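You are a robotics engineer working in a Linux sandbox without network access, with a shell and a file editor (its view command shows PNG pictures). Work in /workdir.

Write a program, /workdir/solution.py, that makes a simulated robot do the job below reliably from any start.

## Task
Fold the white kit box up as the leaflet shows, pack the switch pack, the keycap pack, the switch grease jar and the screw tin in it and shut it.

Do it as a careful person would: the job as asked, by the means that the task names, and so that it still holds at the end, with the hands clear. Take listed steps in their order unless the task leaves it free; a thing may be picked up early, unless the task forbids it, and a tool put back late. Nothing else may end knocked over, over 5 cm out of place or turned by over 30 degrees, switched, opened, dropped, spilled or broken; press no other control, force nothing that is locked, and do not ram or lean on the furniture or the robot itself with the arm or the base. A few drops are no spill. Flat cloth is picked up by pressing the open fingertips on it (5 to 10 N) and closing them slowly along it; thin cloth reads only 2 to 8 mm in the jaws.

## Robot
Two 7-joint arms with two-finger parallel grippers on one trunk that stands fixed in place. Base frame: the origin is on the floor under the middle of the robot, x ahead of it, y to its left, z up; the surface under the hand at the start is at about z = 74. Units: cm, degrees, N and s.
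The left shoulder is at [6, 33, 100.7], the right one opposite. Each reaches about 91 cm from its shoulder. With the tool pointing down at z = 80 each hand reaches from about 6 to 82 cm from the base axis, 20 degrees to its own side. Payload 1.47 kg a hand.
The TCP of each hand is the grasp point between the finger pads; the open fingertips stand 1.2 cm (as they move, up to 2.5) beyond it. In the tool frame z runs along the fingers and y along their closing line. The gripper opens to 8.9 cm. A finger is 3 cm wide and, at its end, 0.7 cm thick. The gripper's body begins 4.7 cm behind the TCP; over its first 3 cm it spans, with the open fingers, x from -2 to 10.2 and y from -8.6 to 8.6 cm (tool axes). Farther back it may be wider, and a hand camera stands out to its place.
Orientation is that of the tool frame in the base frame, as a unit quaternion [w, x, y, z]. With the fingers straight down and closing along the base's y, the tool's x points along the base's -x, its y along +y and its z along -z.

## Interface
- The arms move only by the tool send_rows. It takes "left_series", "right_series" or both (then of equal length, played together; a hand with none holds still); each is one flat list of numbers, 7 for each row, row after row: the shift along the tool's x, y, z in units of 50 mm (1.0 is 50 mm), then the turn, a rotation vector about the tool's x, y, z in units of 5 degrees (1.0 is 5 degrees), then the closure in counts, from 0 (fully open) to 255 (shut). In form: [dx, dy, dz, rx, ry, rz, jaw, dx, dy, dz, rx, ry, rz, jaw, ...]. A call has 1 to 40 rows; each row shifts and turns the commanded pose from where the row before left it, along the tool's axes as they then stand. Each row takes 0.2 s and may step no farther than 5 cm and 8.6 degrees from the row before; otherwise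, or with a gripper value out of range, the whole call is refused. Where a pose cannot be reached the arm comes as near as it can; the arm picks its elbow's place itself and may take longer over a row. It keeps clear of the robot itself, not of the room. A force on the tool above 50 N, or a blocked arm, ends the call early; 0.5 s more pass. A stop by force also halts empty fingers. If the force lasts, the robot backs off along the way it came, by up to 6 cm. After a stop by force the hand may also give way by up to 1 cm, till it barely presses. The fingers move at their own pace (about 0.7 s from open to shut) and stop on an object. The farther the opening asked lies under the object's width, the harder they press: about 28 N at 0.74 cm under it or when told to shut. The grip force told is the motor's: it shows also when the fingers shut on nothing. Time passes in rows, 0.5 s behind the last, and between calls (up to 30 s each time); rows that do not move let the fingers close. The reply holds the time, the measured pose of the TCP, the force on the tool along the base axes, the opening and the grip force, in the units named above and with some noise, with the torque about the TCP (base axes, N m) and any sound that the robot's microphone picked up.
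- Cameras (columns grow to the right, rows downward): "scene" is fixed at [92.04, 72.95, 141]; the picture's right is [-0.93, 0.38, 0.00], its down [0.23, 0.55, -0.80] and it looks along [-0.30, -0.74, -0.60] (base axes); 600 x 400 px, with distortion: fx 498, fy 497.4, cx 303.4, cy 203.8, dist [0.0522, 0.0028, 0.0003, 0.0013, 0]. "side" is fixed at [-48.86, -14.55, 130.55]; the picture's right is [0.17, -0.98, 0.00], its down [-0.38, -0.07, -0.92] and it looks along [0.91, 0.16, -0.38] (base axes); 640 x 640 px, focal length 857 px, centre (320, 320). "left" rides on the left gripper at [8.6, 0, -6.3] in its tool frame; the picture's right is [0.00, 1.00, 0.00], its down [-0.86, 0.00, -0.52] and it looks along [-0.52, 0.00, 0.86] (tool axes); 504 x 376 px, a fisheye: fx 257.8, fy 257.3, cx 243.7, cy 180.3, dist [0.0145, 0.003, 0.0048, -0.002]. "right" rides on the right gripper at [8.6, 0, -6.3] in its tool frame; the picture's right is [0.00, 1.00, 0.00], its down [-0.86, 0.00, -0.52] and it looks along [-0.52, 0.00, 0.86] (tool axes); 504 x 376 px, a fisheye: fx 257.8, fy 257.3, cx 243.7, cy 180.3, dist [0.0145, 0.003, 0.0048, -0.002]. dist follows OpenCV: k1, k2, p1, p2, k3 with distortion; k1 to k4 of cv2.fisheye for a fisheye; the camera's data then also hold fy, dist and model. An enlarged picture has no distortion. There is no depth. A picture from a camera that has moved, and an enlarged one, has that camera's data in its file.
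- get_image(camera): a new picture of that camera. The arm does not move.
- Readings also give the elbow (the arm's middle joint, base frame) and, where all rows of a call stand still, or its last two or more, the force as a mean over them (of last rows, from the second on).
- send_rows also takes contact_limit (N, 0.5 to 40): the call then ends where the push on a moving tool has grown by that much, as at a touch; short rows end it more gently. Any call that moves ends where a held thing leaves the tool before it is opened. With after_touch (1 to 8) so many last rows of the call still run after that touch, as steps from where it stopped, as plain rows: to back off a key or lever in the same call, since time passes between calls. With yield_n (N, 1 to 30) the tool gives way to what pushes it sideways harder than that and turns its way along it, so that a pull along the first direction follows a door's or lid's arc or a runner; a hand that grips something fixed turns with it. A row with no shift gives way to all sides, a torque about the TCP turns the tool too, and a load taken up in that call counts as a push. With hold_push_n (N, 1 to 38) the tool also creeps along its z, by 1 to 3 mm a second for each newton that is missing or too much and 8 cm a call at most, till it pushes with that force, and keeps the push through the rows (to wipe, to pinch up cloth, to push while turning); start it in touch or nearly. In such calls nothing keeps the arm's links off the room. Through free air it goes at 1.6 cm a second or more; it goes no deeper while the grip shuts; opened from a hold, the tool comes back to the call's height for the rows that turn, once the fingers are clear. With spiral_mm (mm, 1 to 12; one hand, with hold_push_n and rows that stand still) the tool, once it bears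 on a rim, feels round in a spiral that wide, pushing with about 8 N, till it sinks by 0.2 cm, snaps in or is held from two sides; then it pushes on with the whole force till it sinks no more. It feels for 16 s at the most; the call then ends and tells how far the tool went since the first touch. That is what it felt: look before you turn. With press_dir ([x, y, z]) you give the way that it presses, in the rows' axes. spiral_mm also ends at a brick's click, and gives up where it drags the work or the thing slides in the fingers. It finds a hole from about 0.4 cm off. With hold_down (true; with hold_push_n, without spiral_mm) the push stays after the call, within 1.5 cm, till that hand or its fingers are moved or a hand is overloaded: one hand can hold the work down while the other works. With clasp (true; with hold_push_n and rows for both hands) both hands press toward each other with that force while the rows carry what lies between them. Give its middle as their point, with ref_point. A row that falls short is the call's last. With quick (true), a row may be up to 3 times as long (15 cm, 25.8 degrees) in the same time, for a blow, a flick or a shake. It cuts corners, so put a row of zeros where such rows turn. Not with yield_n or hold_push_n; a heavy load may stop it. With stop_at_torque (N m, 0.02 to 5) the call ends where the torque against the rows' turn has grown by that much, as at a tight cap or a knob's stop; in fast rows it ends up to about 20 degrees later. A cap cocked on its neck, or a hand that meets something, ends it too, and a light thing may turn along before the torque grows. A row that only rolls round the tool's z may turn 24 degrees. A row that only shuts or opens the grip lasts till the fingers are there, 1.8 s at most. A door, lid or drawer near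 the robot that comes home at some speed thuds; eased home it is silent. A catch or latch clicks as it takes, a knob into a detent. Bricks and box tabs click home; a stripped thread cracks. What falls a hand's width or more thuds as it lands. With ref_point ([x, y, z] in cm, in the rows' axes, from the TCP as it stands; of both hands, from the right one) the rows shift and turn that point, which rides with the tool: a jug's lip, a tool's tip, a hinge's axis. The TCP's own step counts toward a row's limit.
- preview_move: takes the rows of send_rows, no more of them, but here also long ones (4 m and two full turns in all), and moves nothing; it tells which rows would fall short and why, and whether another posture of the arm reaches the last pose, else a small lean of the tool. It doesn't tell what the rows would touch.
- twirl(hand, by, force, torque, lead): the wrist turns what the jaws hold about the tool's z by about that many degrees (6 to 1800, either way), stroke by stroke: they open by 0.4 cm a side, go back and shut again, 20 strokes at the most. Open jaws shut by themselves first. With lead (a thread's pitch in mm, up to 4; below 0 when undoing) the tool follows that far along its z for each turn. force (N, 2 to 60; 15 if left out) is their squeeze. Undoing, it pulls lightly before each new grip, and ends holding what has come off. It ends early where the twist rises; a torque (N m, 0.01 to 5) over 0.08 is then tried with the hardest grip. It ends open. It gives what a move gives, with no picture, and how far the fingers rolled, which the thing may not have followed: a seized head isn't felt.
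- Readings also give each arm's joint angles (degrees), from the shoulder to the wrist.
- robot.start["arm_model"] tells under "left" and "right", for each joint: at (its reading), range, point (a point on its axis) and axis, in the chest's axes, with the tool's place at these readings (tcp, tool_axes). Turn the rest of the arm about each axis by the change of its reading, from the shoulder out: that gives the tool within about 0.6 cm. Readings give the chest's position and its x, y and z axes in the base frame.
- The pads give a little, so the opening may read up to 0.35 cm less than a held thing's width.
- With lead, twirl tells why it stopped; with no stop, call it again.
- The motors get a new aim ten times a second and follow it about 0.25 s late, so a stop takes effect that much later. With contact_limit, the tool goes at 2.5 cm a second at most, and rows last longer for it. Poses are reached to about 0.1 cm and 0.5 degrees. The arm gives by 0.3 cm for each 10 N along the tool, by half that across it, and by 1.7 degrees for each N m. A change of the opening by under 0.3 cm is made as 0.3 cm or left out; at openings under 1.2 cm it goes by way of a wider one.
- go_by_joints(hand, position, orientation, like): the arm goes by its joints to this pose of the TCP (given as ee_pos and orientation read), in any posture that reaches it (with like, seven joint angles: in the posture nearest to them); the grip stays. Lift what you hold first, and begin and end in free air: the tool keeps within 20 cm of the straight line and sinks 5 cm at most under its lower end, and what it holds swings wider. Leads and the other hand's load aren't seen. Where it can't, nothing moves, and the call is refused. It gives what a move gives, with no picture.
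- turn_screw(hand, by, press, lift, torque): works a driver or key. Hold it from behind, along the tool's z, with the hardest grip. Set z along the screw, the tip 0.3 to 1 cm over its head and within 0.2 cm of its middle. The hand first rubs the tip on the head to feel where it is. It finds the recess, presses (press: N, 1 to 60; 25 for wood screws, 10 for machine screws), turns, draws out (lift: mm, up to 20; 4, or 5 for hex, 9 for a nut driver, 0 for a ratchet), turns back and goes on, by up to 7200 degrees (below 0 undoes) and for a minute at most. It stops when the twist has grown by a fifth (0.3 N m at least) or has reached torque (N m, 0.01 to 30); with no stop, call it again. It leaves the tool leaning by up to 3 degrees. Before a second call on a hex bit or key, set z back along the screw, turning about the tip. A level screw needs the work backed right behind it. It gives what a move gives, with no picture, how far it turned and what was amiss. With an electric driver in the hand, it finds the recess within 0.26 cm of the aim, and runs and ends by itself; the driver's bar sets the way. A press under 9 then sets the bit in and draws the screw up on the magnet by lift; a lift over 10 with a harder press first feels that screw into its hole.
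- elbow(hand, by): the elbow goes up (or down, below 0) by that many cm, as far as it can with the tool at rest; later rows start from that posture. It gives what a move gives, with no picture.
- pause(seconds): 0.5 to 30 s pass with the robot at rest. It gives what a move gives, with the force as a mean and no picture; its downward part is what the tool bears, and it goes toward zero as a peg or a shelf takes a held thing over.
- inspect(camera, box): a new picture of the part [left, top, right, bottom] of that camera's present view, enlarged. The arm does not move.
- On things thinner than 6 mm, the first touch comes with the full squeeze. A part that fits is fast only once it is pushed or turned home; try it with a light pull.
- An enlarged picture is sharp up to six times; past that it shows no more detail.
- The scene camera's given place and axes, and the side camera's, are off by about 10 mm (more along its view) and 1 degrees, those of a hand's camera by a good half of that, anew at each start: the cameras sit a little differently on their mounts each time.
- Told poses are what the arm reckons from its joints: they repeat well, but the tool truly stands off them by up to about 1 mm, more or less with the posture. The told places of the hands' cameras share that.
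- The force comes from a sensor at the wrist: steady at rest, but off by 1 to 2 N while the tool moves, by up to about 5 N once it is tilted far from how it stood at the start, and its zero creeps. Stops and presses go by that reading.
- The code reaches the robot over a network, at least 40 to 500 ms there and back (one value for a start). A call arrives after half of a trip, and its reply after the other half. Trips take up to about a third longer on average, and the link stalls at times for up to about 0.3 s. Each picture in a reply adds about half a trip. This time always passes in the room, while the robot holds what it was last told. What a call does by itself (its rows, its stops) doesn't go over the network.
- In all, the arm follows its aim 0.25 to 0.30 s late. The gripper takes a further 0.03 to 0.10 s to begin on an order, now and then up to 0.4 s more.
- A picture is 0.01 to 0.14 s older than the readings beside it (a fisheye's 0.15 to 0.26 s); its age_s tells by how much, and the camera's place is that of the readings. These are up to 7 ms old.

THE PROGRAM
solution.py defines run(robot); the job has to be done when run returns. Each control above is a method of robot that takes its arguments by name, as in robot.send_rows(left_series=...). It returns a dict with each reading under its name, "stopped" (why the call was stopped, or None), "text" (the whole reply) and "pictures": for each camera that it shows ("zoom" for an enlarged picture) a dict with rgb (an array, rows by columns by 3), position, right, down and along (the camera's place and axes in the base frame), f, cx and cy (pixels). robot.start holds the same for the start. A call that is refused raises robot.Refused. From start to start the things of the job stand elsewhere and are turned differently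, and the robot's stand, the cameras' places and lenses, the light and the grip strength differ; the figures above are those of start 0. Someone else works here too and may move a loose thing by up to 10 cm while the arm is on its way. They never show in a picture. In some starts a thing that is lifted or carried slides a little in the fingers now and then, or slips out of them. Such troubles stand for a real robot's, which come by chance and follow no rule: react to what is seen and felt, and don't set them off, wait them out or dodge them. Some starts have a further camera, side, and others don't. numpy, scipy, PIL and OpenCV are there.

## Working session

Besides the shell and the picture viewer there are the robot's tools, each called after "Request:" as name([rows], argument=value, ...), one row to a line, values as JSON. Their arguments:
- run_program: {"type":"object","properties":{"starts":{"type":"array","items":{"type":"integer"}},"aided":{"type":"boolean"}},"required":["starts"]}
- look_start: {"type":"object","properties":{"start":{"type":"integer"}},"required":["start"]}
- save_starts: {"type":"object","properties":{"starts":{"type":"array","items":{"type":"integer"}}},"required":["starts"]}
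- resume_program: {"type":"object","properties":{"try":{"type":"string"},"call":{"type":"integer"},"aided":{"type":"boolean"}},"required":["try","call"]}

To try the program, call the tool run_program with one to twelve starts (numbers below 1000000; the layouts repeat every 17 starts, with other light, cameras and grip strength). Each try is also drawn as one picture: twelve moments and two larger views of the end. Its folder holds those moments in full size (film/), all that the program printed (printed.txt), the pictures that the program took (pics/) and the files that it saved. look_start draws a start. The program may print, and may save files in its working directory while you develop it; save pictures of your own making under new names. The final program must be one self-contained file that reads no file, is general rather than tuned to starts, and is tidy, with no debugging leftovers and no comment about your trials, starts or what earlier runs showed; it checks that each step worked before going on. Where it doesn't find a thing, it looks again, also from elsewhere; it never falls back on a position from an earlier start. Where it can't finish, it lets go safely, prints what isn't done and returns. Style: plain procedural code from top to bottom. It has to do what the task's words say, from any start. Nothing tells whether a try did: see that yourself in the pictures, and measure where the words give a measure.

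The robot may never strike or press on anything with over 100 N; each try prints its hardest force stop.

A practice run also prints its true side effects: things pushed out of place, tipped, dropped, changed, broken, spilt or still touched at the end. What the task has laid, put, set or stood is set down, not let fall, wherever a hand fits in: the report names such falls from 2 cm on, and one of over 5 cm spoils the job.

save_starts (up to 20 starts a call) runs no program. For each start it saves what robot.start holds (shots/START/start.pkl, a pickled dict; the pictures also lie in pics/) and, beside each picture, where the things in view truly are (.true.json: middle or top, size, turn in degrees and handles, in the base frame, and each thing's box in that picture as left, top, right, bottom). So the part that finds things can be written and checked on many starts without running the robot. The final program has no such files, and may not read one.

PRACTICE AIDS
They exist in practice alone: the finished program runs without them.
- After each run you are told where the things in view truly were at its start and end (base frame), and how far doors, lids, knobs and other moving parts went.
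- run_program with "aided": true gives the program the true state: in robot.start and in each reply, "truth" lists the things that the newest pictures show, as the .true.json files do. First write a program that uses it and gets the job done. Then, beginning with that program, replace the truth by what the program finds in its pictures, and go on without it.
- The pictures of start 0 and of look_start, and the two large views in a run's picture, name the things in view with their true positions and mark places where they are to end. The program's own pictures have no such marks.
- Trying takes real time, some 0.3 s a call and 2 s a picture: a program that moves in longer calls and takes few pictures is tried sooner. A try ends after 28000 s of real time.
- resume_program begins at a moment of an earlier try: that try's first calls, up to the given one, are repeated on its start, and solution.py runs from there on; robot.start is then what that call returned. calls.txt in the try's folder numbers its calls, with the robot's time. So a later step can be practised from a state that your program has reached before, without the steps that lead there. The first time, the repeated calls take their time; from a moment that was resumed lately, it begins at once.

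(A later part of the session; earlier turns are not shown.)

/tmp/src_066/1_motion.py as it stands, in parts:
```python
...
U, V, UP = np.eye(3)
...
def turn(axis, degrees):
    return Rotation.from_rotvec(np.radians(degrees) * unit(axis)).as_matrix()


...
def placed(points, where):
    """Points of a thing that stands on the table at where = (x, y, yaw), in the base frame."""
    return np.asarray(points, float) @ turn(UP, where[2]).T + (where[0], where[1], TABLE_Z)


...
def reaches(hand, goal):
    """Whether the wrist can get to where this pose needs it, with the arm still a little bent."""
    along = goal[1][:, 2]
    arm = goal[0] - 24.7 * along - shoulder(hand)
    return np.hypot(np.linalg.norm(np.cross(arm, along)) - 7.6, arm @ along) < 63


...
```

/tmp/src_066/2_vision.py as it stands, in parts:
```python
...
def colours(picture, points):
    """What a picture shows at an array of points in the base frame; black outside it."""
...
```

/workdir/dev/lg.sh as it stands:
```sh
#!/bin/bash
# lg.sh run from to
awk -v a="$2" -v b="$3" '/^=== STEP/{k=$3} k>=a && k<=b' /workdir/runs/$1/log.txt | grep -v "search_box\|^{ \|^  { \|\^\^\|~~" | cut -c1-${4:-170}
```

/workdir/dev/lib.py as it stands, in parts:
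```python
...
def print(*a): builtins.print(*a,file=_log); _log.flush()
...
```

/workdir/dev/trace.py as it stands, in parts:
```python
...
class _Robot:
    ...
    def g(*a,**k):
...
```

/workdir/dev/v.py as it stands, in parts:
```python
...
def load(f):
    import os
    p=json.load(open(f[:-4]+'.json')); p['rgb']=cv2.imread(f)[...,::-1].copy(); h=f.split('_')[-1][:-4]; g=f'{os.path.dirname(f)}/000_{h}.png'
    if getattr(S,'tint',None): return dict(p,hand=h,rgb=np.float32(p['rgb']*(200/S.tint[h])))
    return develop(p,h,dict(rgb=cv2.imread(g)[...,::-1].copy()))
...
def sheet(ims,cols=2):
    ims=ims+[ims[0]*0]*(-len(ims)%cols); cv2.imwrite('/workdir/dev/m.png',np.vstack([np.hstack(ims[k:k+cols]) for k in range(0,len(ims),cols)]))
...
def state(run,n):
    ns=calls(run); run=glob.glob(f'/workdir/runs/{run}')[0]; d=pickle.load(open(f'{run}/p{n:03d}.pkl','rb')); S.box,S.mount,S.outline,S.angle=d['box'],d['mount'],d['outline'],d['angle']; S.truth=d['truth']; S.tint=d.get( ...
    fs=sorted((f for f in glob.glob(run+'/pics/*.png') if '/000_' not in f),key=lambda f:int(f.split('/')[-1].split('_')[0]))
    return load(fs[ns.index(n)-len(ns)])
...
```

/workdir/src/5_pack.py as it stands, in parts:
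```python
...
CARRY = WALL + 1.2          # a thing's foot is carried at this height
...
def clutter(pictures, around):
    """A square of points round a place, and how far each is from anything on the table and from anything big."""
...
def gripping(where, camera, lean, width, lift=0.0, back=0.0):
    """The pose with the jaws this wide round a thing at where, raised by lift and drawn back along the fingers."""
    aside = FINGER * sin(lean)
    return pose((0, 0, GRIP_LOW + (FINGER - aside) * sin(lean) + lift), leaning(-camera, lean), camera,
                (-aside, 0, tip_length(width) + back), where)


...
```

```bash
cd /workdir; cat runs/069_start39/log.txt | cut -c1-200; tail -5 runs/069_start39/calls.txt | cut -c1-250; echo; dev/lg.sh 069_start43 7 7 175 | grep -v "^ *\. " | cut -c1-150 | head -90
```

```text
=== STEP 0 set_out call 0 t 0.0
{ discover_box  call 1 t 1.7
  } search_box 35 -> [  54.7   -23.29 -117.  ] call 3 t 2.6 
  fit 3 [[94, 30]] [  54.6   -23.19 -116.8 ] err(0.06,-0.76,0.8)
  } search_box 35 -> [ 47.2  -31.79 -27.  ] call 3 t 2.6 
  fit 3 [[16, 20]] [ 48.45 -36.37 -25.58] err(-0.90,14.51,-90.4)
  } search_box 35 -> [ 62.7  -27.29  66.  ] call 3 t 2.6 
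  fit 3 [[40, 10]] [ 62.78 -27.82  66.8 ] err(1.02,10.10,177.2)
  } search_box 35 -> [ 74.7  -18.79 144.  ] call 3 t 2.6 
  fit 3 [[10, 16]] [ 74.42 -19.19 149.25] err(15.74,13.68,94.7)
  { unfold_arm right call 5 t 9.4
  } unfold_arm right ->  call 6 t 12.9 
  >> 20 ['stopped in row 1 (right hand): the force on the tool passed its limit at 55 N (the readings are from after the stop); the commanded pose is now the measured one']
^^^^^^^^^^^^^^^^^^^^^^^^^^^^^^^^^^^^^^^^^^^^^
  File "solution.py", line 527, in calibrate
    pictures = [look(hand, *view) for view in (*views, S.lookout[hand])]
                ~~~~^^^^^^^^^^^^^
  File "solution.py", line 521, in look
    hover(hand, point, camera, where)
    ~~~~~^^^^^^^^^^^^^^^^^^^^^^^^^^^^
  File "solution.py", line 517, in hover
    travel(hand, (position, axes), point[2] + TIP)
    ~~~~~~^^^^^^^^^^^^^^^^^^^^^^^^^^^^^^^^^^^^^^^^
  File "solution.py", line 265, in travel
    move(hand, [goal[:2]])
    ~~~~^^^^^^^^^^^^^^^^^^
  File "solution.py", line 195, in move
    raise Stuck(f"the {hand} hand ran into something")
<run_path>.Stuck: the right hand ran into something

END {'calls': 20, 'pics': 4} t 33.5 real 53 
16 28.5 s send_rows
17 29.5 s send_rows
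18 29.6 s get_image
19 32.5 s send_rows
20 33.5 s send_rows

=== STEP 7 pack_things call 368 t 755.7
fit 373 [[15, 3], [45, 19]] [  44.34  -10.61 -129.08] err(-0.06,-0.10,0.1)
    spot 377 switch pack [73.47  0.94 24.23] e [ 0.07 -0.16] yaw 0 [73.4, 1.1, 74.9] 0
    grip namespace(camera=array([-0., -1.,  0.]), lean=15, width=np.float64(6.6), direct=False)
    spot 381 switch pack [73.49  0.96 23.96] e [ 0.09 -0.14] yaw -0 [73.4, 1.1, 74.9] 0
    grip namespace(camera=array([-0., -1.,  0.]), lean=15, width=np.float64(6.6), direct=False)
  } take switch pack ->  call 385 t 784.6 bw=32 fw~89 iw~97 lbe=91 lfe~90 llw=89 ls=89 l=-1 lf=74 rbe=90 rfe~90 rlw=86 rs=89 wt~82
  } free_spot  -> [ 63.75   8.67 -22.83] call 385 t 784.6 bw=32 fw~89 iw~97 lbe=91 lfe~90 llw=89 ls=89 l=-1 lf=74 rbe=90 rfe~90 rlw=86 rs=89 wt~82
  } set_down 0 -> True call 389 t 795.3 bw=32 fw~89 iw~97 lbe=91 lfe=90 llw=89 ls=89 l=-1 lf=74 rbe=90 rfe~90 rlw=86 rs=89 wt~82
    spot 392 switch pack [63.57  8.83 66.8 ] e [-0.03 -0.17] yaw -0 [63.6, 9.0, 74.9] 0
    grip namespace(camera=array([-0., -1.,  0.]), lean=0, width=np.float64(6.6), direct=np.False_)
    spot 396 switch pack [63.64  8.81 66.8 ] e [ 0.04 -0.19] yaw -0 [63.6, 9.0, 74.9] 0
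    grip namespace(camera=array([-0., -1.,  0.]), lean=0, width=np.float64(6.6), direct=np.False_)
  } take switch pack ->  call 400 t 813.5 bw=32 fw~89 iw~97 lbe=91 lfe=90 llw=89 ls=89 l=-1 lf=74 rbe=90 rfe~90 rlw=86 rs=89 wt~82
  } free_spot  -> [ 64.39   0.06 -29.42] call 400 t 813.5 bw=32 fw~89 iw~97 lbe=91 lfe=90 llw=89 ls=89 l=-1 lf=74 rbe=90 rfe~90 rlw=86 rs=89 wt~82
  } set_down 0 -> True call 404 t 824.0 bw=32 fw~89 iw~97 lbe=91 lfe=90 llw=89 ls=89 l=-1 lf=74 rbe=90 rfe~90 rlw=86 rs~89 wt=82
    spot 408 switch pack [64.38  0.18 60.64] e [-0.02 -0.12] yaw -0 [64.4, 0.3, 74.9] 0
    grip namespace(camera=array([-1.,  0.,  0.]), lean=0, width=np.float64(3.6), direct=np.True_)
    spot 413 switch pack [64.42  0.11 60.42] e [ 0.02 -0.19] yaw -1 [64.4, 0.3, 74.9] 0
    grip namespace(camera=array([-1.,  0.,  0.]), lean=0, width=np.float64(3.6), direct=np.True_)
  } take switch pack ->  call 417 t 845.2 bw=32 fw~89 iw~97 lbe=91 lfe=90 llw=89 ls=89 l=-1 lf=74 rbe=90 rfe~90 rlw=86 rs~89 wt=82
    >> 418 ['stopped in row 10 (left hand): the held thing left the tool; the commanded pose is now the measured one']
  } stow switch pack ->  call 418 t 847.7 bw=32 fw=89 iw=97 lbe=91 lfe=90 llw=89 ls=89 l=-1 lf~74 rbe~90 rfe~90 rlw=86 rs~89 wt=82
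  fit 423 [[11, 0], [47, 21]] [  44.32  -10.61 -129.18] err(-0.07,-0.08,0.2)
    spot 427 switch pack [ 57.79   1.36 104.04] e [-0.01 -0.04] yaw 0 [57.8, 1.4, 74.9] 0
    grip namespace(camera=array([-0., -1.,  0.]), lean=0, width=np.float64(6.6), direct=np.False_)
    spot 432 switch pack [ 57.82   1.32 104.04] e [ 0.02 -0.08] yaw 0 [57.8, 1.4, 74.9] 0
    grip namespace(camera=array([-0., -1.,  0.]), lean=0, width=np.float64(6.6), direct=np.False_)
  } take switch pack ->  call 436 t 876.4 bw=32 fw=89 iw=97 lbe=91 lfe=90 llw=89 ls=89 l=-1 lf~74 rbe~90 rfe~90 rlw=86 rs~89 wt=82
  } free_spot  -> [ 67.57   7.07 -22.82] call 436 t 876.4 bw=32 fw=89 iw=97 lbe=91 lfe=90 llw=89 ls=89 l=-1 lf~74 rbe~90 rfe~90 rlw=86 rs~89 wt=82
  } set_down 0 -> True call 440 t 886.6 bw=32 fw~89 iw~97 lbe=91 lfe=90 llw=89 ls=89 l=-1 lf=74 rbe=90 rfe~90 rlw=86 rs=89 wt~82
    spot 443 switch pack [67.47  7.13 67.29] e [-0.03 -0.17] yaw 0 [67.5, 7.3, 74.9] 0
    grip namespace(camera=array([-1.,  0.,  0.]), lean=0, width=np.float64(3.6), direct=np.True_)
    spot 448 switch pack [67.51  7.13 67.38] e [ 0.01 -0.17] yaw 0 [67.5, 7.3, 74.9] 0
    grip namespace(camera=array([-1.,  0.,  0.]), lean=0, width=np.float64(3.6), direct=np.True_)
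  } take switch pack ->  call 452 t 907.1 bw=32 fw~89 iw~97 lbe=91 lfe=90 llw=89 ls=89 l=-1 lf=74 rbe=90 rfe~90 rlw=86 rs=89 wt~82
    fit 455 [[20, 0]] [  44.39  -10.51 -128.12] err(0.05,-0.08,-0.9)
    { set_down  call 455 t 911.3
    } set_down  -> True call 459 t 920.8 bw=32 fw=89 iw=97 lbe=91 lfe=90 llw=89 ls=89 l=-1 lf~74 rbe~90 rfe~90 rlw=86 rs~89 wt=82
  } stow switch pack ->  call 459 t 920.8 bw=32 fw=89 iw=97 lbe=91 lfe=90 llw=89 ls=89 l=-1 lf~74 rbe~90 rfe~90 rlw=86 rs~89 wt=82
  fit 465 [[8, 0], [47, 20]] [  44.3   -10.59 -129.12] err(-0.07,-0.05,0.1)
} pack switch pack -> [[-0.14 -0.14 -0.12 ... -0.2  -0.2  -0.2 ]
 [-0.16 -0.15 -0.13 ... -0.21 -0.22 -0.22]
 [-0.19 -0.17 -0.15 ... -0.25 -0.26 -0.26]
 ...
 [-0.38 -0.37 -0.34 ... -0.1  -0.11 -0.11]
 [-0.38 -0.37 -0.34 ... -0.1  -0.11 -0.12]
 [-0.38 -0.37 -0.34 ... -0.1  -0.11 -0.12]] call 465 t 926.3 bw~32 fw=89 iw=97 lbe=91 lfe=90 llw~89 ls=89 l~-1 lf~74 rbe=90 rfe=90 rlw=86 rs=89 wt=82
    spot 469 keycap pack [ 87.62  13.11 169.11] e [ 0.02 -0.19] yaw 0 [87.6, 13.3, 74.8] 0
    grip namespace(camera=array([-1.,  0.,  0.]), lean=40, width=np.float64(4.2), direct=False)
    spot 474 keycap pack [ 87.73  13.15 168.96] e [ 0.13 -0.15] yaw -0 [87.6, 13.3, 74.8] 0
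    grip namespace(camera=array([-1.,  0.,  0.]), lean=40, width=np.float64(4.2), direct=False)
  } take keycap pack ->  call 478 t 948.9 bw=32 fw~89 iw~97 lbe~91 lfe~90 llw~89 ls~89 l=-1 lf=74 rbe=90 rfe~90 rlw=86 rs=89 wt~82
  } free_spot  -> [ 67.67   7.   -22.85] call 478 t 948.9 bw=32 fw~89 iw~97 lbe~91 lfe~90 llw~89 ls~89 l=-1 lf=74 rbe=90 rfe~90 rlw=86 rs=89 wt~82
  } set_down 0 -> True call 482 t 959.4 bw=32 fw~89 iw~97 lbe=91 lfe=90 llw=89 ls=89 l=-1 lf=74 rbe=90 rfe~90 rlw=86 rs=89 wt~82
    spot 486 keycap pack [ 67.45   7.25 157.62] e [ 0.05 -0.15] yaw -0 [67.4, 7.4, 74.8] 0
    grip namespace(camera=array([-1.,  0.,  0.]), lean=0, width=np.float64(4.2), direct=np.False_)
    spot 490 keycap pack [ 67.46   7.25 157.62] e [ 0.06 -0.15] yaw -0 [67.4, 7.4, 74.8] 0
    grip namespace(camera=array([-1.,  0.,  0.]), lean=0, width=np.float64(4.2), direct=np.False_)
  } take keycap pack ->  call 494 t 979.3 bw=32 fw~89 iw~97 lbe=91 lfe=90 llw=89 ls=89 l=-1 lf=74 rbe=90 rfe~90 rlw=86 rs=89 wt~82
  } free_spot  -> [ 64.21   0.25 -29.35] call 494 t 979.3 bw=32 fw~89 iw~97 lbe=91 lfe=90 llw=89 ls=89 l=-1 lf=74 rbe=90 rfe~90 rlw=86 rs=89 wt~82
  } set_down 0 -> True call 498 t 988.8 bw=32 fw~89 iw~97 lbe=91 lfe=90 llw=89 ls=89 l=-1 lf=74 rbe=90 rfe~90 rlw=86 rs~89 wt=82
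    spot 502 keycap pack [ 64.24   0.31 150.64] e [ 0.04 -0.09] yaw -0 [64.2, 0.4, 74.8] 0
    grip namespace(camera=array([-1.,  0.,  0.]), lean=0, width=np.float64(4.2), direct=np.False_)
    spot 506 keycap pack [ 64.31   0.28 150.26] e [ 0.11 -0.12] yaw -1 [64.2, 0.4, 74.8] 0
    grip namespace(camera=array([-1.,  0.,  0.]), lean=0, width=np.float64(4.2), direct=np.False_)
  } take keycap pack ->  call 510 t 1007.4 bw=32 fw~89 iw~97 lbe=91 lfe=90 llw=89 ls=89 l=-1 lf=74 rbe=90 rfe~90 rlw=86 rs~89 wt=82
  } free_spot  -> [ 62.56  11.78 -20.55] call 510 t 1007.4 bw=32 fw~89 iw~97 lbe=91 lfe=90 llw=89 ls=89 l=-1 lf=74 rbe=90 rfe~90 rlw=86 rs~89 wt=82
  } set_down 0 -> True call 514 t 1017.5 bw=32 fw~89 iw~97 lbe=91 lfe=90 llw=89 ls=89 l=-1 lf=74 rbe=90 rfe~90 rlw=86 rs=89 wt~82
    spot 518 keycap pack [ 62.59  11.84 159.62] e [ 0.09 -0.06] yaw -0 [62.5, 11.9, 74.8] 0
    grip namespace(camera=array([-1.,  0.,  0.]), lean=0, width=np.float64(4.2), direct=np.False_)
    spot 522 keycap pack [ 62.57  11.79 159.44] e [ 0.07 -0.11] yaw -1 [62.5, 11.9, 74.8] 0
    grip namespace(camera=array([-1.,  0.,  0.]), lean=0, width=np.float64(4.2), direct=np.False_)
  } take keycap pack ->  call 526 t 1036.5 bw=32 fw~89 iw~97 lbe=91 lfe=90 llw=89 ls=89 l=-1 lf=74 rbe=90 rfe~90 rlw=86 rs=89 wt~82
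  } free_spot  -> [ 64.32   0.04 -29.46] call 526 t 1036.5 bw=32 fw~89 iw~97 lbe=91 lfe=90 llw=89 ls=89 l=-1 lf=74 rbe=90 rfe~90 rlw=86 rs=89 wt~82
  } set_down 0 -> True call 530 t 1046.5 bw=32 fw~89 iw~97 lbe=91 lfe=90 llw=89 ls=89 l=-1 lf=74 rbe=90 rfe~90 rlw=86 rs~89 wt=82
    spot 534 keycap pack [ 64.4    0.11 150.07] e [-0.   -0.09] yaw -1 [64.4, 0.2, 74.8] 0
    grip namespace(camera=array([-1.,  0.,  0.]), lean=0, width=np.float64(4.2), direct=np.False_)
    spot 538 keycap pack [ 64.45   0.07 150.26] e [ 0.05 -0.13] yaw -1 [64.4, 0.2, 74.8] 0
    grip namespace(camera=array([-1.,  0.,  0.]), lean=0, width=np.float64(4.2), direct=np.False_)
  } take keycap pack ->  call 542 t 1064.8 bw=32 fw~89 iw~97 lbe=91 lfe=90 llw=89 ls=89 l=-1 lf=74 rbe=90 rfe~90 rlw=86 rs~89 wt=82
  } free_spot  -> [ 62.45  11.57 -20.77] call 542 t 1064.8 bw=32 fw~89 iw~97 lbe=91 lfe=90 llw=89 ls=89 l=-1 lf=74 rbe=90 rfe~90 rlw=86 rs~89 wt=82
  } set_down 0 -> True call 546 t 1074.8 bw=32 fw~89 iw~97 lbe=91 lfe=90 llw=89 ls=89 l=-1 lf=74 rbe=90 rfe~90 rlw=86 rs=89 wt~82
    spot 550 keycap pack [ 62.52  11.6  159.23] e [ 0.12 -0.1 ] yaw -1 [62.4, 11.7, 74.8] 0
    grip namespace(camera=array([-1.,  0.,  0.]), lean=0, width=np.float64(4.2), direct=np.False_)
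    spot 554 keycap pack [ 62.49  11.58 159.27] e [ 0.09 -0.12] yaw -1 [62.4, 11.7, 74.8] 0
    grip namespace(camera=array([-1.,  0.,  0.]), lean=0, width=np.float64(4.2), direct=np.False_)
  } take keycap pack ->  call 558 t 1093.2 bw=32 fw~89 iw~97 lbe=91 lfe=90 llw=89 ls=89 l=-1 lf=74 rbe=90 rfe~90 rlw=86 rs=89 wt~82
  } free_spot  -> [ 64.49   0.08 -29.36] call 558 t 1093.2 bw=32 fw~89 iw~97 lbe=91 lfe=90 llw=89 ls=89 l=-1 lf=74 rbe=90 rfe~90 rlw=86 rs=89 wt~82
  } set_down 0 -> True call 562 t 1103.1 bw=32 fw~89 iw~97 lbe=91 lfe=90 llw=89 ls=89 l=-1 lf=74 rbe=90 rfe~90 rlw=86 rs~89 wt=82
```

View /workdir/runs/069_start39/film.png

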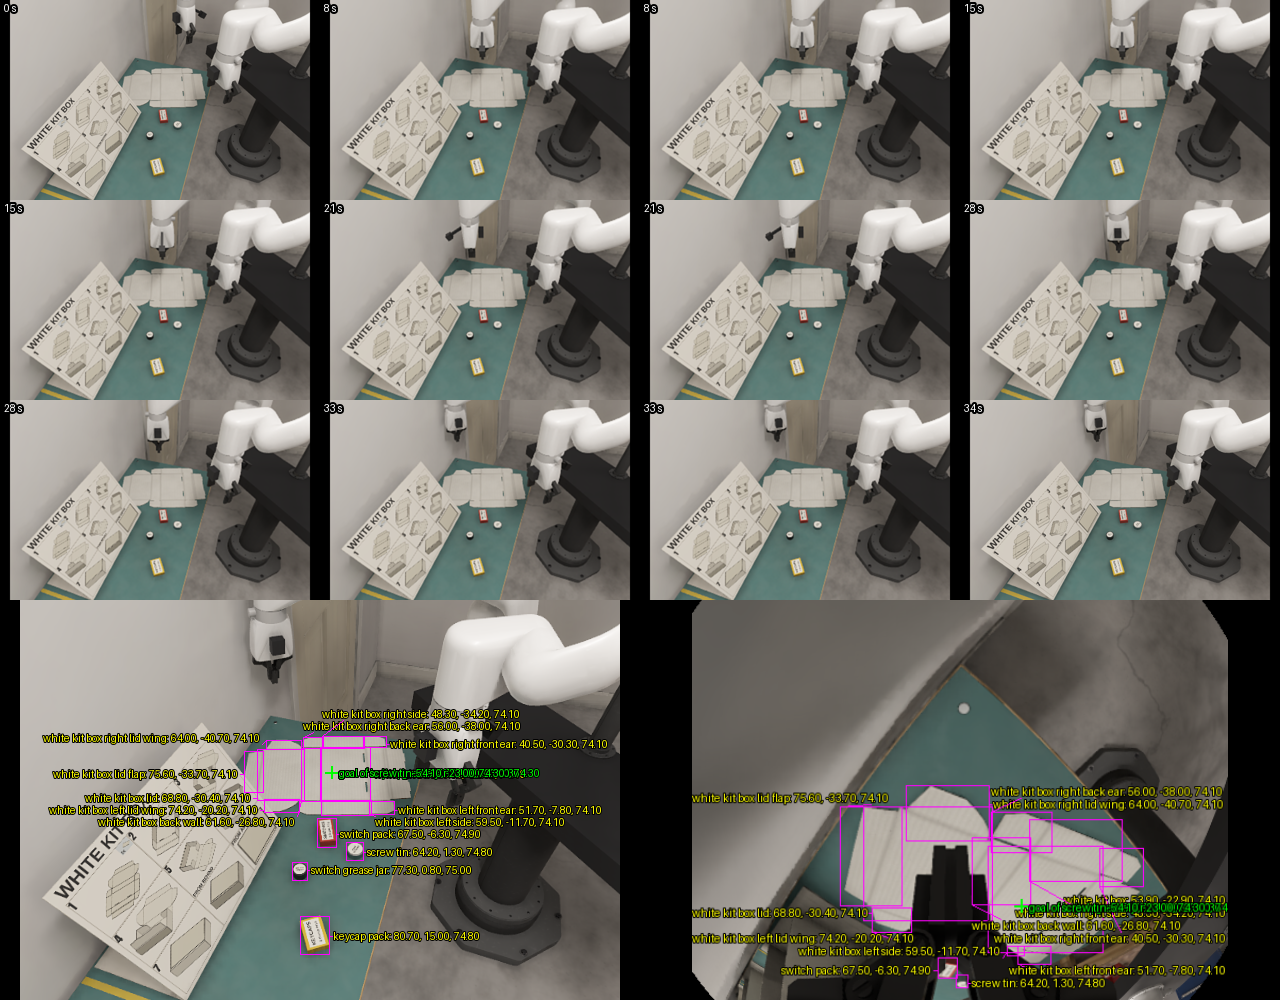

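```bash
cd /workdir; cat > /tmp/x.py <<'E'
exec(open('dev/v.py').read())
run='069_start43'; d=pickle.load(open(f'runs/{run}/state7.pkl','rb')); vars(S).update(d)
ims=[]
for a,b,place in ((486,490,(67.46,7.25,157.6)),(502,506,(64.3,.28,150.3)),(518,522,(62.57,11.8,159.4))):
    ps=[state(run,a),state(run,b)]
    cells,low,tall=clutter(ps,np.array(place))
    rgb=np.max([colours(p,cells) for p in ps[1:]],axis=0)[...,::-1].clip(0,255).astype('u1').copy()
    rgb[tall==0]=(rgb[tall==0]*.5+(0,0,120)); rgb[(low==0)&(tall>0)]=(255,0,255)
    ims.append(cv2.resize(rgb[::-1],None,fx=1.4,fy=1.4))
    for ang in (0,90,180,270):
        cam=turn(UP,ang)@U
        def least(g,xs,ys):
            c,r,_=np.rint((placed([x*cam+y*np.cross(UP,cam) for x in xs for y in ys],place)-cells[0,0])*4).astype(int).T; return round(float(g[r,c].min()),1)
        w=6.2 if ang%180 else 4.2
        print(a,ang,least(low,(-1.3,0,1.3),(-w/2-1.5,w/2+1.5)),least(tall,(-4,0,4),(-5,5)),least(tall,(7,10),(0,)),reaches('left',gripping(place,cam,0,w)),reaches('left',gripping(place,cam,0,w,CARRY)))
sheet(ims,3)
E
python3 /tmp/x.py
```

```text
486 0 1.1 12.8 15.3 True True
486 90 0.5 13.0 11.8 True True
486 180 1.1 12.8 23.6 True True
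486 270 0.5 13.0 25.1 True True
502 0 1.3 6.6 9.0 True True
502 90 0.5 6.6 3.7 True True
502 180 1.3 6.6 15.7 True True
502 270 0.5 6.6 18.6 True True
518 0 1.1 12.5 16.9 True True
518 90 0.2 13.2 9.3 True True
518 180 1.1 12.5 21.4 True True
518 270 0.2 13.2 25.1 True True
```

View /workdir/dev/m.png

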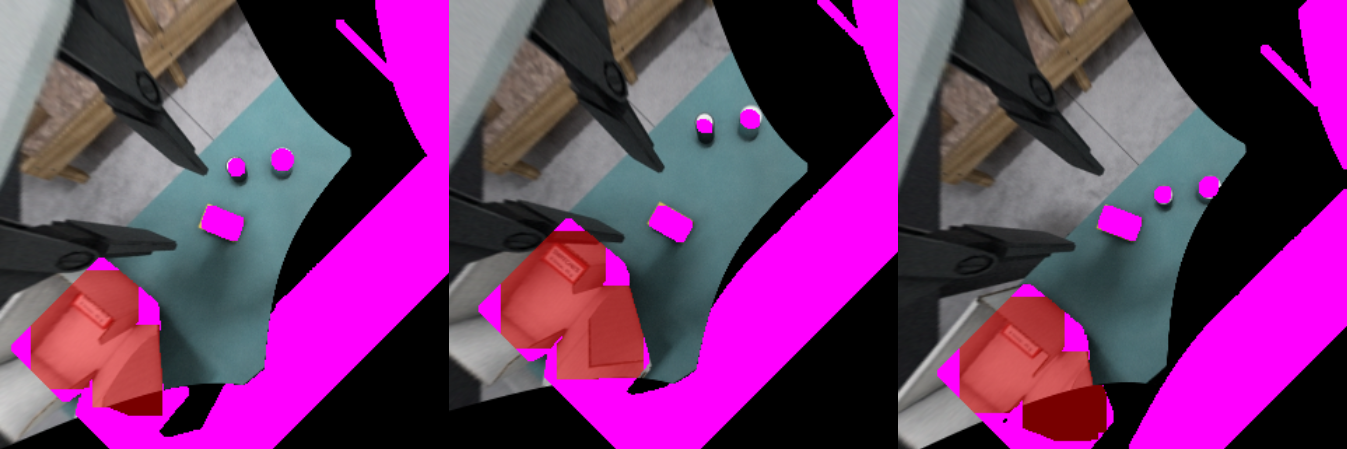

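```bash
cd /workdir; ls; wc -l src/*; cat src/1_motion.py
```

```text
dev
pics
runs
shots
solution.py
src
start0
  305 src/1_motion.py
  198 src/2_vision.py
  159 src/3_track.py
  326 src/4_fold.py
  255 src/5_pack.py
   66 src/6_shut.py
   34 src/7_run.py
 1343 total
"""Fold the white kit box, pack the four things in it and shut it.

Places are given in the box's frame, in cm: the origin lies on the table under the middle of the
base, U points to the box's right, V back toward the lid and UP up.
"""
import re
from types import SimpleNamespace

import cv2
import numpy as np
from scipy.ndimage import gaussian_filter1d
from scipy.optimize import least_squares
from scipy.spatial import cKDTree
from scipy.spatial.transform import Rotation

U, V, UP = np.eye(3)
TABLE_Z = 74.0
CARD = 0.3                  # thickness of the card
WALL = 5.05                 # height of the folded walls
OPEN = 8.89                 # widest opening of the jaws
TIP = 2.43                  # the shut fingertips stand this far beyond the TCP
FINGER = 1.5                # half the width of a finger

S = SimpleNamespace()       # the robot, its last reply and all that is known of the scene


class Stuck(Exception):
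    """A step could not be done."""


# ---------------------------------------------------------------------------------- geometry

def sin(degrees):
    return np.sin(np.radians(degrees))


def cos(degrees):
    return np.cos(np.radians(degrees))


def unit(vector):
    return np.asarray(vector, float) / np.linalg.norm(vector)


def turn(axis, degrees):
    return Rotation.from_rotvec(np.radians(degrees) * unit(axis)).as_matrix()


def span(first, last, step):
    """Values from first to last, both included, at most step apart."""
    return np.linspace(first, last, int(np.ceil(abs(last - first) / step)) + 1)


def placed(points, where):
    """Points of a thing that stands on the table at where = (x, y, yaw), in the base frame."""
    return np.asarray(points, float) @ turn(UP, where[2]).T + (where[0], where[1], TABLE_Z)


def local(points, where):
    """The inverse of placed."""
    return (np.asarray(points, float) - (where[0], where[1], TABLE_Z)) @ turn(UP, where[2])


def leaning(toward, degrees):
    """The way the fingers point when the hand leans over toward a side."""
    return -unit(toward) * sin(degrees) - UP * cos(degrees)


def spoke(out, degrees):
    """The direction of a panel that pointed out when flat, once it is folded up by degrees."""
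    return out * cos(degrees) + UP * sin(degrees)


def swung(points, hinge, out, degrees):
    """Where points of such a panel get to."""
    return hinge + (points - hinge) @ turn(np.cross(out, UP), degrees).T


def apart(first, second):
    """How far two places (x, y, yaw) of the box differ, in cm at its far parts."""
    return np.linalg.norm(placed([20 * V, -15 * V], first) - placed([20 * V, -15 * V], second), axis=1).max()


def pose(point, along, camera, at=(0, 0, TIP), where=None):
    """The TCP's pose that puts the tool's point at on a point of the box, or of a thing at where."""
    where = S.box if where is None else where
    z = unit(along)
    x = unit(camera - z * (z @ camera))
    axes = turn(UP, where[2]) @ np.column_stack([x, np.cross(z, x), z])
    return placed(point, where) - axes @ at, axes


def distance(first, second):
    """How far two poses differ, in cm at a point near the tool."""
    return np.linalg.norm(first[0] - second[0]) + 10 * np.linalg.norm(first[1] - second[1])


def tip_length(width):
    """How far the fingertips stand beyond the TCP at an opening."""
    return np.sqrt(5.5 ** 2 - (3.55 - (OPEN - width) / 2) ** 2) - 3.0


# ---------------------------------------------------------------------------------- the arms

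def measured(hand):
    w, x, y, z = S.reply[hand + "_orientation"]
    return np.array(S.reply[hand + "_ee_pos"], float), Rotation.from_quat([x, y, z, w]).as_matrix()


def tip(hand, at=(0, 0, TIP)):
    position, axes = measured(hand)
    return local(position + axes @ at, S.box)


def force(hand):
    return np.array(S.reply[hand + "_ft_force"]) @ turn(UP, S.box[2])


def opening(hand):
    return S.reply[hand + "_grip_width"]


def shoulder(hand):
    return S.chest + S.arms[hand]["point"][0]


def forward(hand, joints):
    """The TCP's position and axes at these joint angles, and the Jacobian there."""
    arm = S.arms[hand]
    axes, shift, points, spins = np.eye(3), S.chest, [], []
    for point, axis, at, angle in zip(arm["point"], arm["axis"], arm["at"], joints):
        points.append(axes @ point + shift)
        spins.append(axes @ axis)
        axes = axes @ turn(axis, angle - at)
        shift = points[-1] - axes @ point
    position = axes @ arm["tcp"] + shift
    jacobian = np.hstack([np.cross(spins, position - np.array(points)), spins]).T
    return position, axes @ np.transpose(arm["tool_axes"]), jacobian


def give(hand):
    """The matrix of how far the tool gives under a force, in cm per N along the base axes."""
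    jacobian = forward(hand, S.reply[hand + "_joint angles"])[2][:3]
    return jacobian @ jacobian.T / 80000 + 0.0175 * np.eye(3)


def loaded(hand, goal, load):
    """The pose to command so that the tool stays at goal while load pushes on it."""
    return (goal[0] - S.give[hand] @ turn(UP, S.box[2]) @ load, *goal[1:])


def reaches(hand, goal):
    """Whether the wrist can get to where this pose needs it, with the arm still a little bent."""
    along = goal[1][:, 2]
    arm = goal[0] - 24.7 * along - shoulder(hand)
    return np.hypot(np.linalg.norm(np.cross(arm, along)) - 7.6, arm @ along) < 63


def in_reach(hand, point, along, camera, where=None):
    """The fingers' direction along, tipped toward the shoulder by as little as reaching a point needs."""
    toward = local(shoulder(hand), S.box if where is None else where) - point
    for degrees in range(0, 46, 3):
        tipped = turn(np.cross(UP, toward), degrees) @ along
        if reaches(hand, pose(point, tipped, camera, where=where)):
            return tipped
    raise Stuck(f"a place is out of the {hand} hand's reach")


def move(hand, poses, step=4.0, degrees=8.0, holding=False, **options):
    """Goes through poses (position, axes[, opening]); returns why it was stopped, or ''."""
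    position, axes = S.aim[hand]
    width, rows = S.width[hand], []
    for goal in poses:
        width = goal[2] if len(goal) > 2 else width
        spin = Rotation.from_matrix(axes.T @ goal[1]).as_rotvec()
        count = max(np.linalg.norm(goal[0] - position) / step, np.degrees(np.linalg.norm(spin)) / degrees)
        for part in np.linspace(0, 1, max(1, int(np.ceil(count - 1e-6))) + 1)[1:]:
            rows.append((position + (goal[0] - position) * part,
                         axes @ Rotation.from_rotvec(spin * part).as_matrix(), width))
        position, axes = goal[:2]
    for first in range(0, len(rows), 40):
        series = []
        for position, axes, width in rows[first:first + 40]:
            before, frame = S.aim[hand]
            spin = Rotation.from_matrix(frame.T @ axes).as_rotvec(degrees=True)
            closure = np.clip(round(255 * (1 - width / OPEN)), 0, 255)
            series += [*((position - before) @ frame / 5), *(spin / 5), closure]
            S.aim[hand], S.width[hand] = (position, axes), width
        S.reply = S.robot.send_rows(**{hand + "_series": [float(n) for n in series]}, **options)
        S.clicks += sum(line.count("click") for line in S.reply["text"].splitlines() if line.startswith("heard"))
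        why = S.reply["stopped"] or ("out of reach" if "out of reach" in S.reply["text"] else "")
        if why:
            S.aim[hand] = measured(hand)
            if "passed its limit" in why or "blocked" in why:
                raise Stuck(f"the {hand} hand ran into something")
            if why == "out of reach" or ("left the tool" in why and not holding):
                row = first + int(re.search(r"row (\d+)", S.reply["stopped"] or S.reply["text"])[1]) - 1
                if why != "out of reach":
                    return move(hand, rows[row:], step, degrees, **options)
                if distance(S.aim[hand], rows[row]) < 1.5:
                    return move(hand, rows[row + 1:], step, degrees, holding, **options)
            return why
    return ""


def shift(hand, by, **options):
    position, axes = S.aim[hand]
    return move(hand, [(position + turn(UP, S.box[2]) @ by, axes)], **options)


def jaws(hand, width):
    if width != S.width[hand]:
        move(hand, [(*S.aim[hand], width)])


def route(hand, start, goal):
    """Poses from start to goal, rolling the way round that keeps the last joint in its range."""
    swing = Rotation.align_vectors([goal[1][:, 2]], [start[1][:, 2]])[0]
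    roll = Rotation.from_matrix((swing.as_matrix() @ start[1]).T @ goal[1]).as_rotvec(degrees=True)[2]
    ways = []
    for angle in (roll, roll - np.copysign(360, roll)):
        count = max(abs(angle) / 7.5, np.linalg.norm(goal[0] - start[0]) / 4, swing.magnitude() / 0.1)
        poses = [(start[0] + (goal[0] - start[0]) * part,
                  Rotation.from_rotvec(swing.as_rotvec() * part).as_matrix() @ start[1] @ turn(UP, angle * part))
                 for part in np.linspace(0, 1, int(count * 1.15) + 2)[1:]]
        joints = np.array(S.reply[hand + "_joint angles"], float)
        for position, axes in poses + poses[-1:]:
            now, frame, jacobian = forward(hand, joints)
            jacobian[3:] *= 20
            error = np.r_[position - now, 20 * Rotation.from_matrix(axes @ frame.T).as_rotvec()]
            joints += np.degrees(jacobian.T @ np.linalg.solve(jacobian @ jacobian.T + 4 * np.eye(6), error))
        ways.append((abs(joints[6]), poses))
        if abs(joints[6]) < 160:
            break
    return min(ways, key=lambda way: way[0])[1]


def unfold_arm(hand, goal):
    """Goes by the joints to a pose high in free air, in the plain posture with the elbow up."""
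    ahead, camera = (np.degrees(np.arctan2(y, x)) for x, y, _ in (goal[0] - shoulder(hand), goal[1][:, 0]))
    side = 1 if hand == "left" else -1
    like = [-side * ahead, 10, 0, 120, 0, 50, side * ((camera - ahead + 180) % 360 - 180)]
    quaternion = np.roll(Rotation.from_matrix(goal[1]).as_quat(), 1)
    try:
        S.reply = S.robot.go_by_joints(hand=hand, position=goal[0].tolist(), orientation=quaternion.tolist(),
                                       like=[float(angle) for angle in like])
    except S.robot.Refused:
        pass
    S.aim[hand] = measured(hand)


def travel(hand, goal, height=12, **options):
    """Rises to a height over the table, goes across and comes down on a pose in free air."""
    for again in (False, True):
        start, above = [(np.r_[position[:2], max(position[2], TABLE_Z + height)], axes)
                        for position, axes in (S.aim[hand], goal[:2])]
        down = [(np.r_[goal[0][:2], z], goal[1]) for z in span(above[0][2], goal[0][2], 2.5)]
        why = move(hand, [start, start] + route(hand, start, above) + down + [goal[:2]], 4.9, 8.5, **options)
        if "left the tool" in why:
            return why
        S.aim[hand] = measured(hand)
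        wound_up = abs(S.reply[hand + "_joint angles"][2]) > 30
        if not why and (again or not wound_up):
            if distance(S.aim[hand], goal) > 0.15:
                move(hand, [goal[:2]])
            S.give[hand] = give(hand)
            return ""
        if again or why not in ("", "out of reach"):
            raise Stuck(f"the {hand} hand could not get to its place ({why})")
        high = (np.r_[S.aim[hand][0][:2], max(S.aim[hand][0][2], TABLE_Z + 22)], S.aim[hand][1])
        move(hand, [high])
        unfold_arm(hand, S.aim[hand])


def touch(hand, depth, limit=2.5, **options):
    """Lowers the hand till it touches something, slowly where that is due at depth; tells whether it did."""
    position, axes = S.aim[hand]
    steps = [*span(0, max(0, depth - 0.7), 0.45)[1:], *span(max(0, depth - 0.55), depth + 0.8, 0.16)]
    return bool(move(hand, [(position - UP * step, axes) for step in steps], contact_limit=limit, **options))


def bear_down(hand, newtons):
    """Presses straight down and keeps pressing while the other hand works."""
    way = -unit(give(hand) @ UP)
    move(hand, [S.aim[hand]] * 5, hold_push_n=float(newtons * -way[2]), hold_down=True,
         press_dir=[float(n) for n in way @ S.aim[hand][1]])
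    S.give[hand] = give(hand)
    S.aim[hand] = loaded(hand, measured(hand), UP * (force(hand) @ UP))


def lift_off(hand, height=2):
    """Takes the load off the tool the way it was put on, then raises it."""
    position, axes = measured(hand)
    move(hand, [(position, axes), (position + UP * height, axes)], step=1)
    S.aim[hand] = measured(hand)


def wake(robot):
    S.robot, S.reply = robot, robot.start
    S.arms, S.chest = robot.start["arm_model"], np.array(robot.start["chest position"], float)
    S.aim = {hand: measured(hand) for hand in ("left", "right")}
    S.give = {hand: give(hand) for hand in S.aim}
    S.width = {hand: OPEN for hand in S.aim}
    S.mount = {hand: np.zeros(6) for hand in S.aim}
    S.box, S.table, S.depth, S.clicks = np.zeros(3), np.zeros(3), np.inf, 0
```

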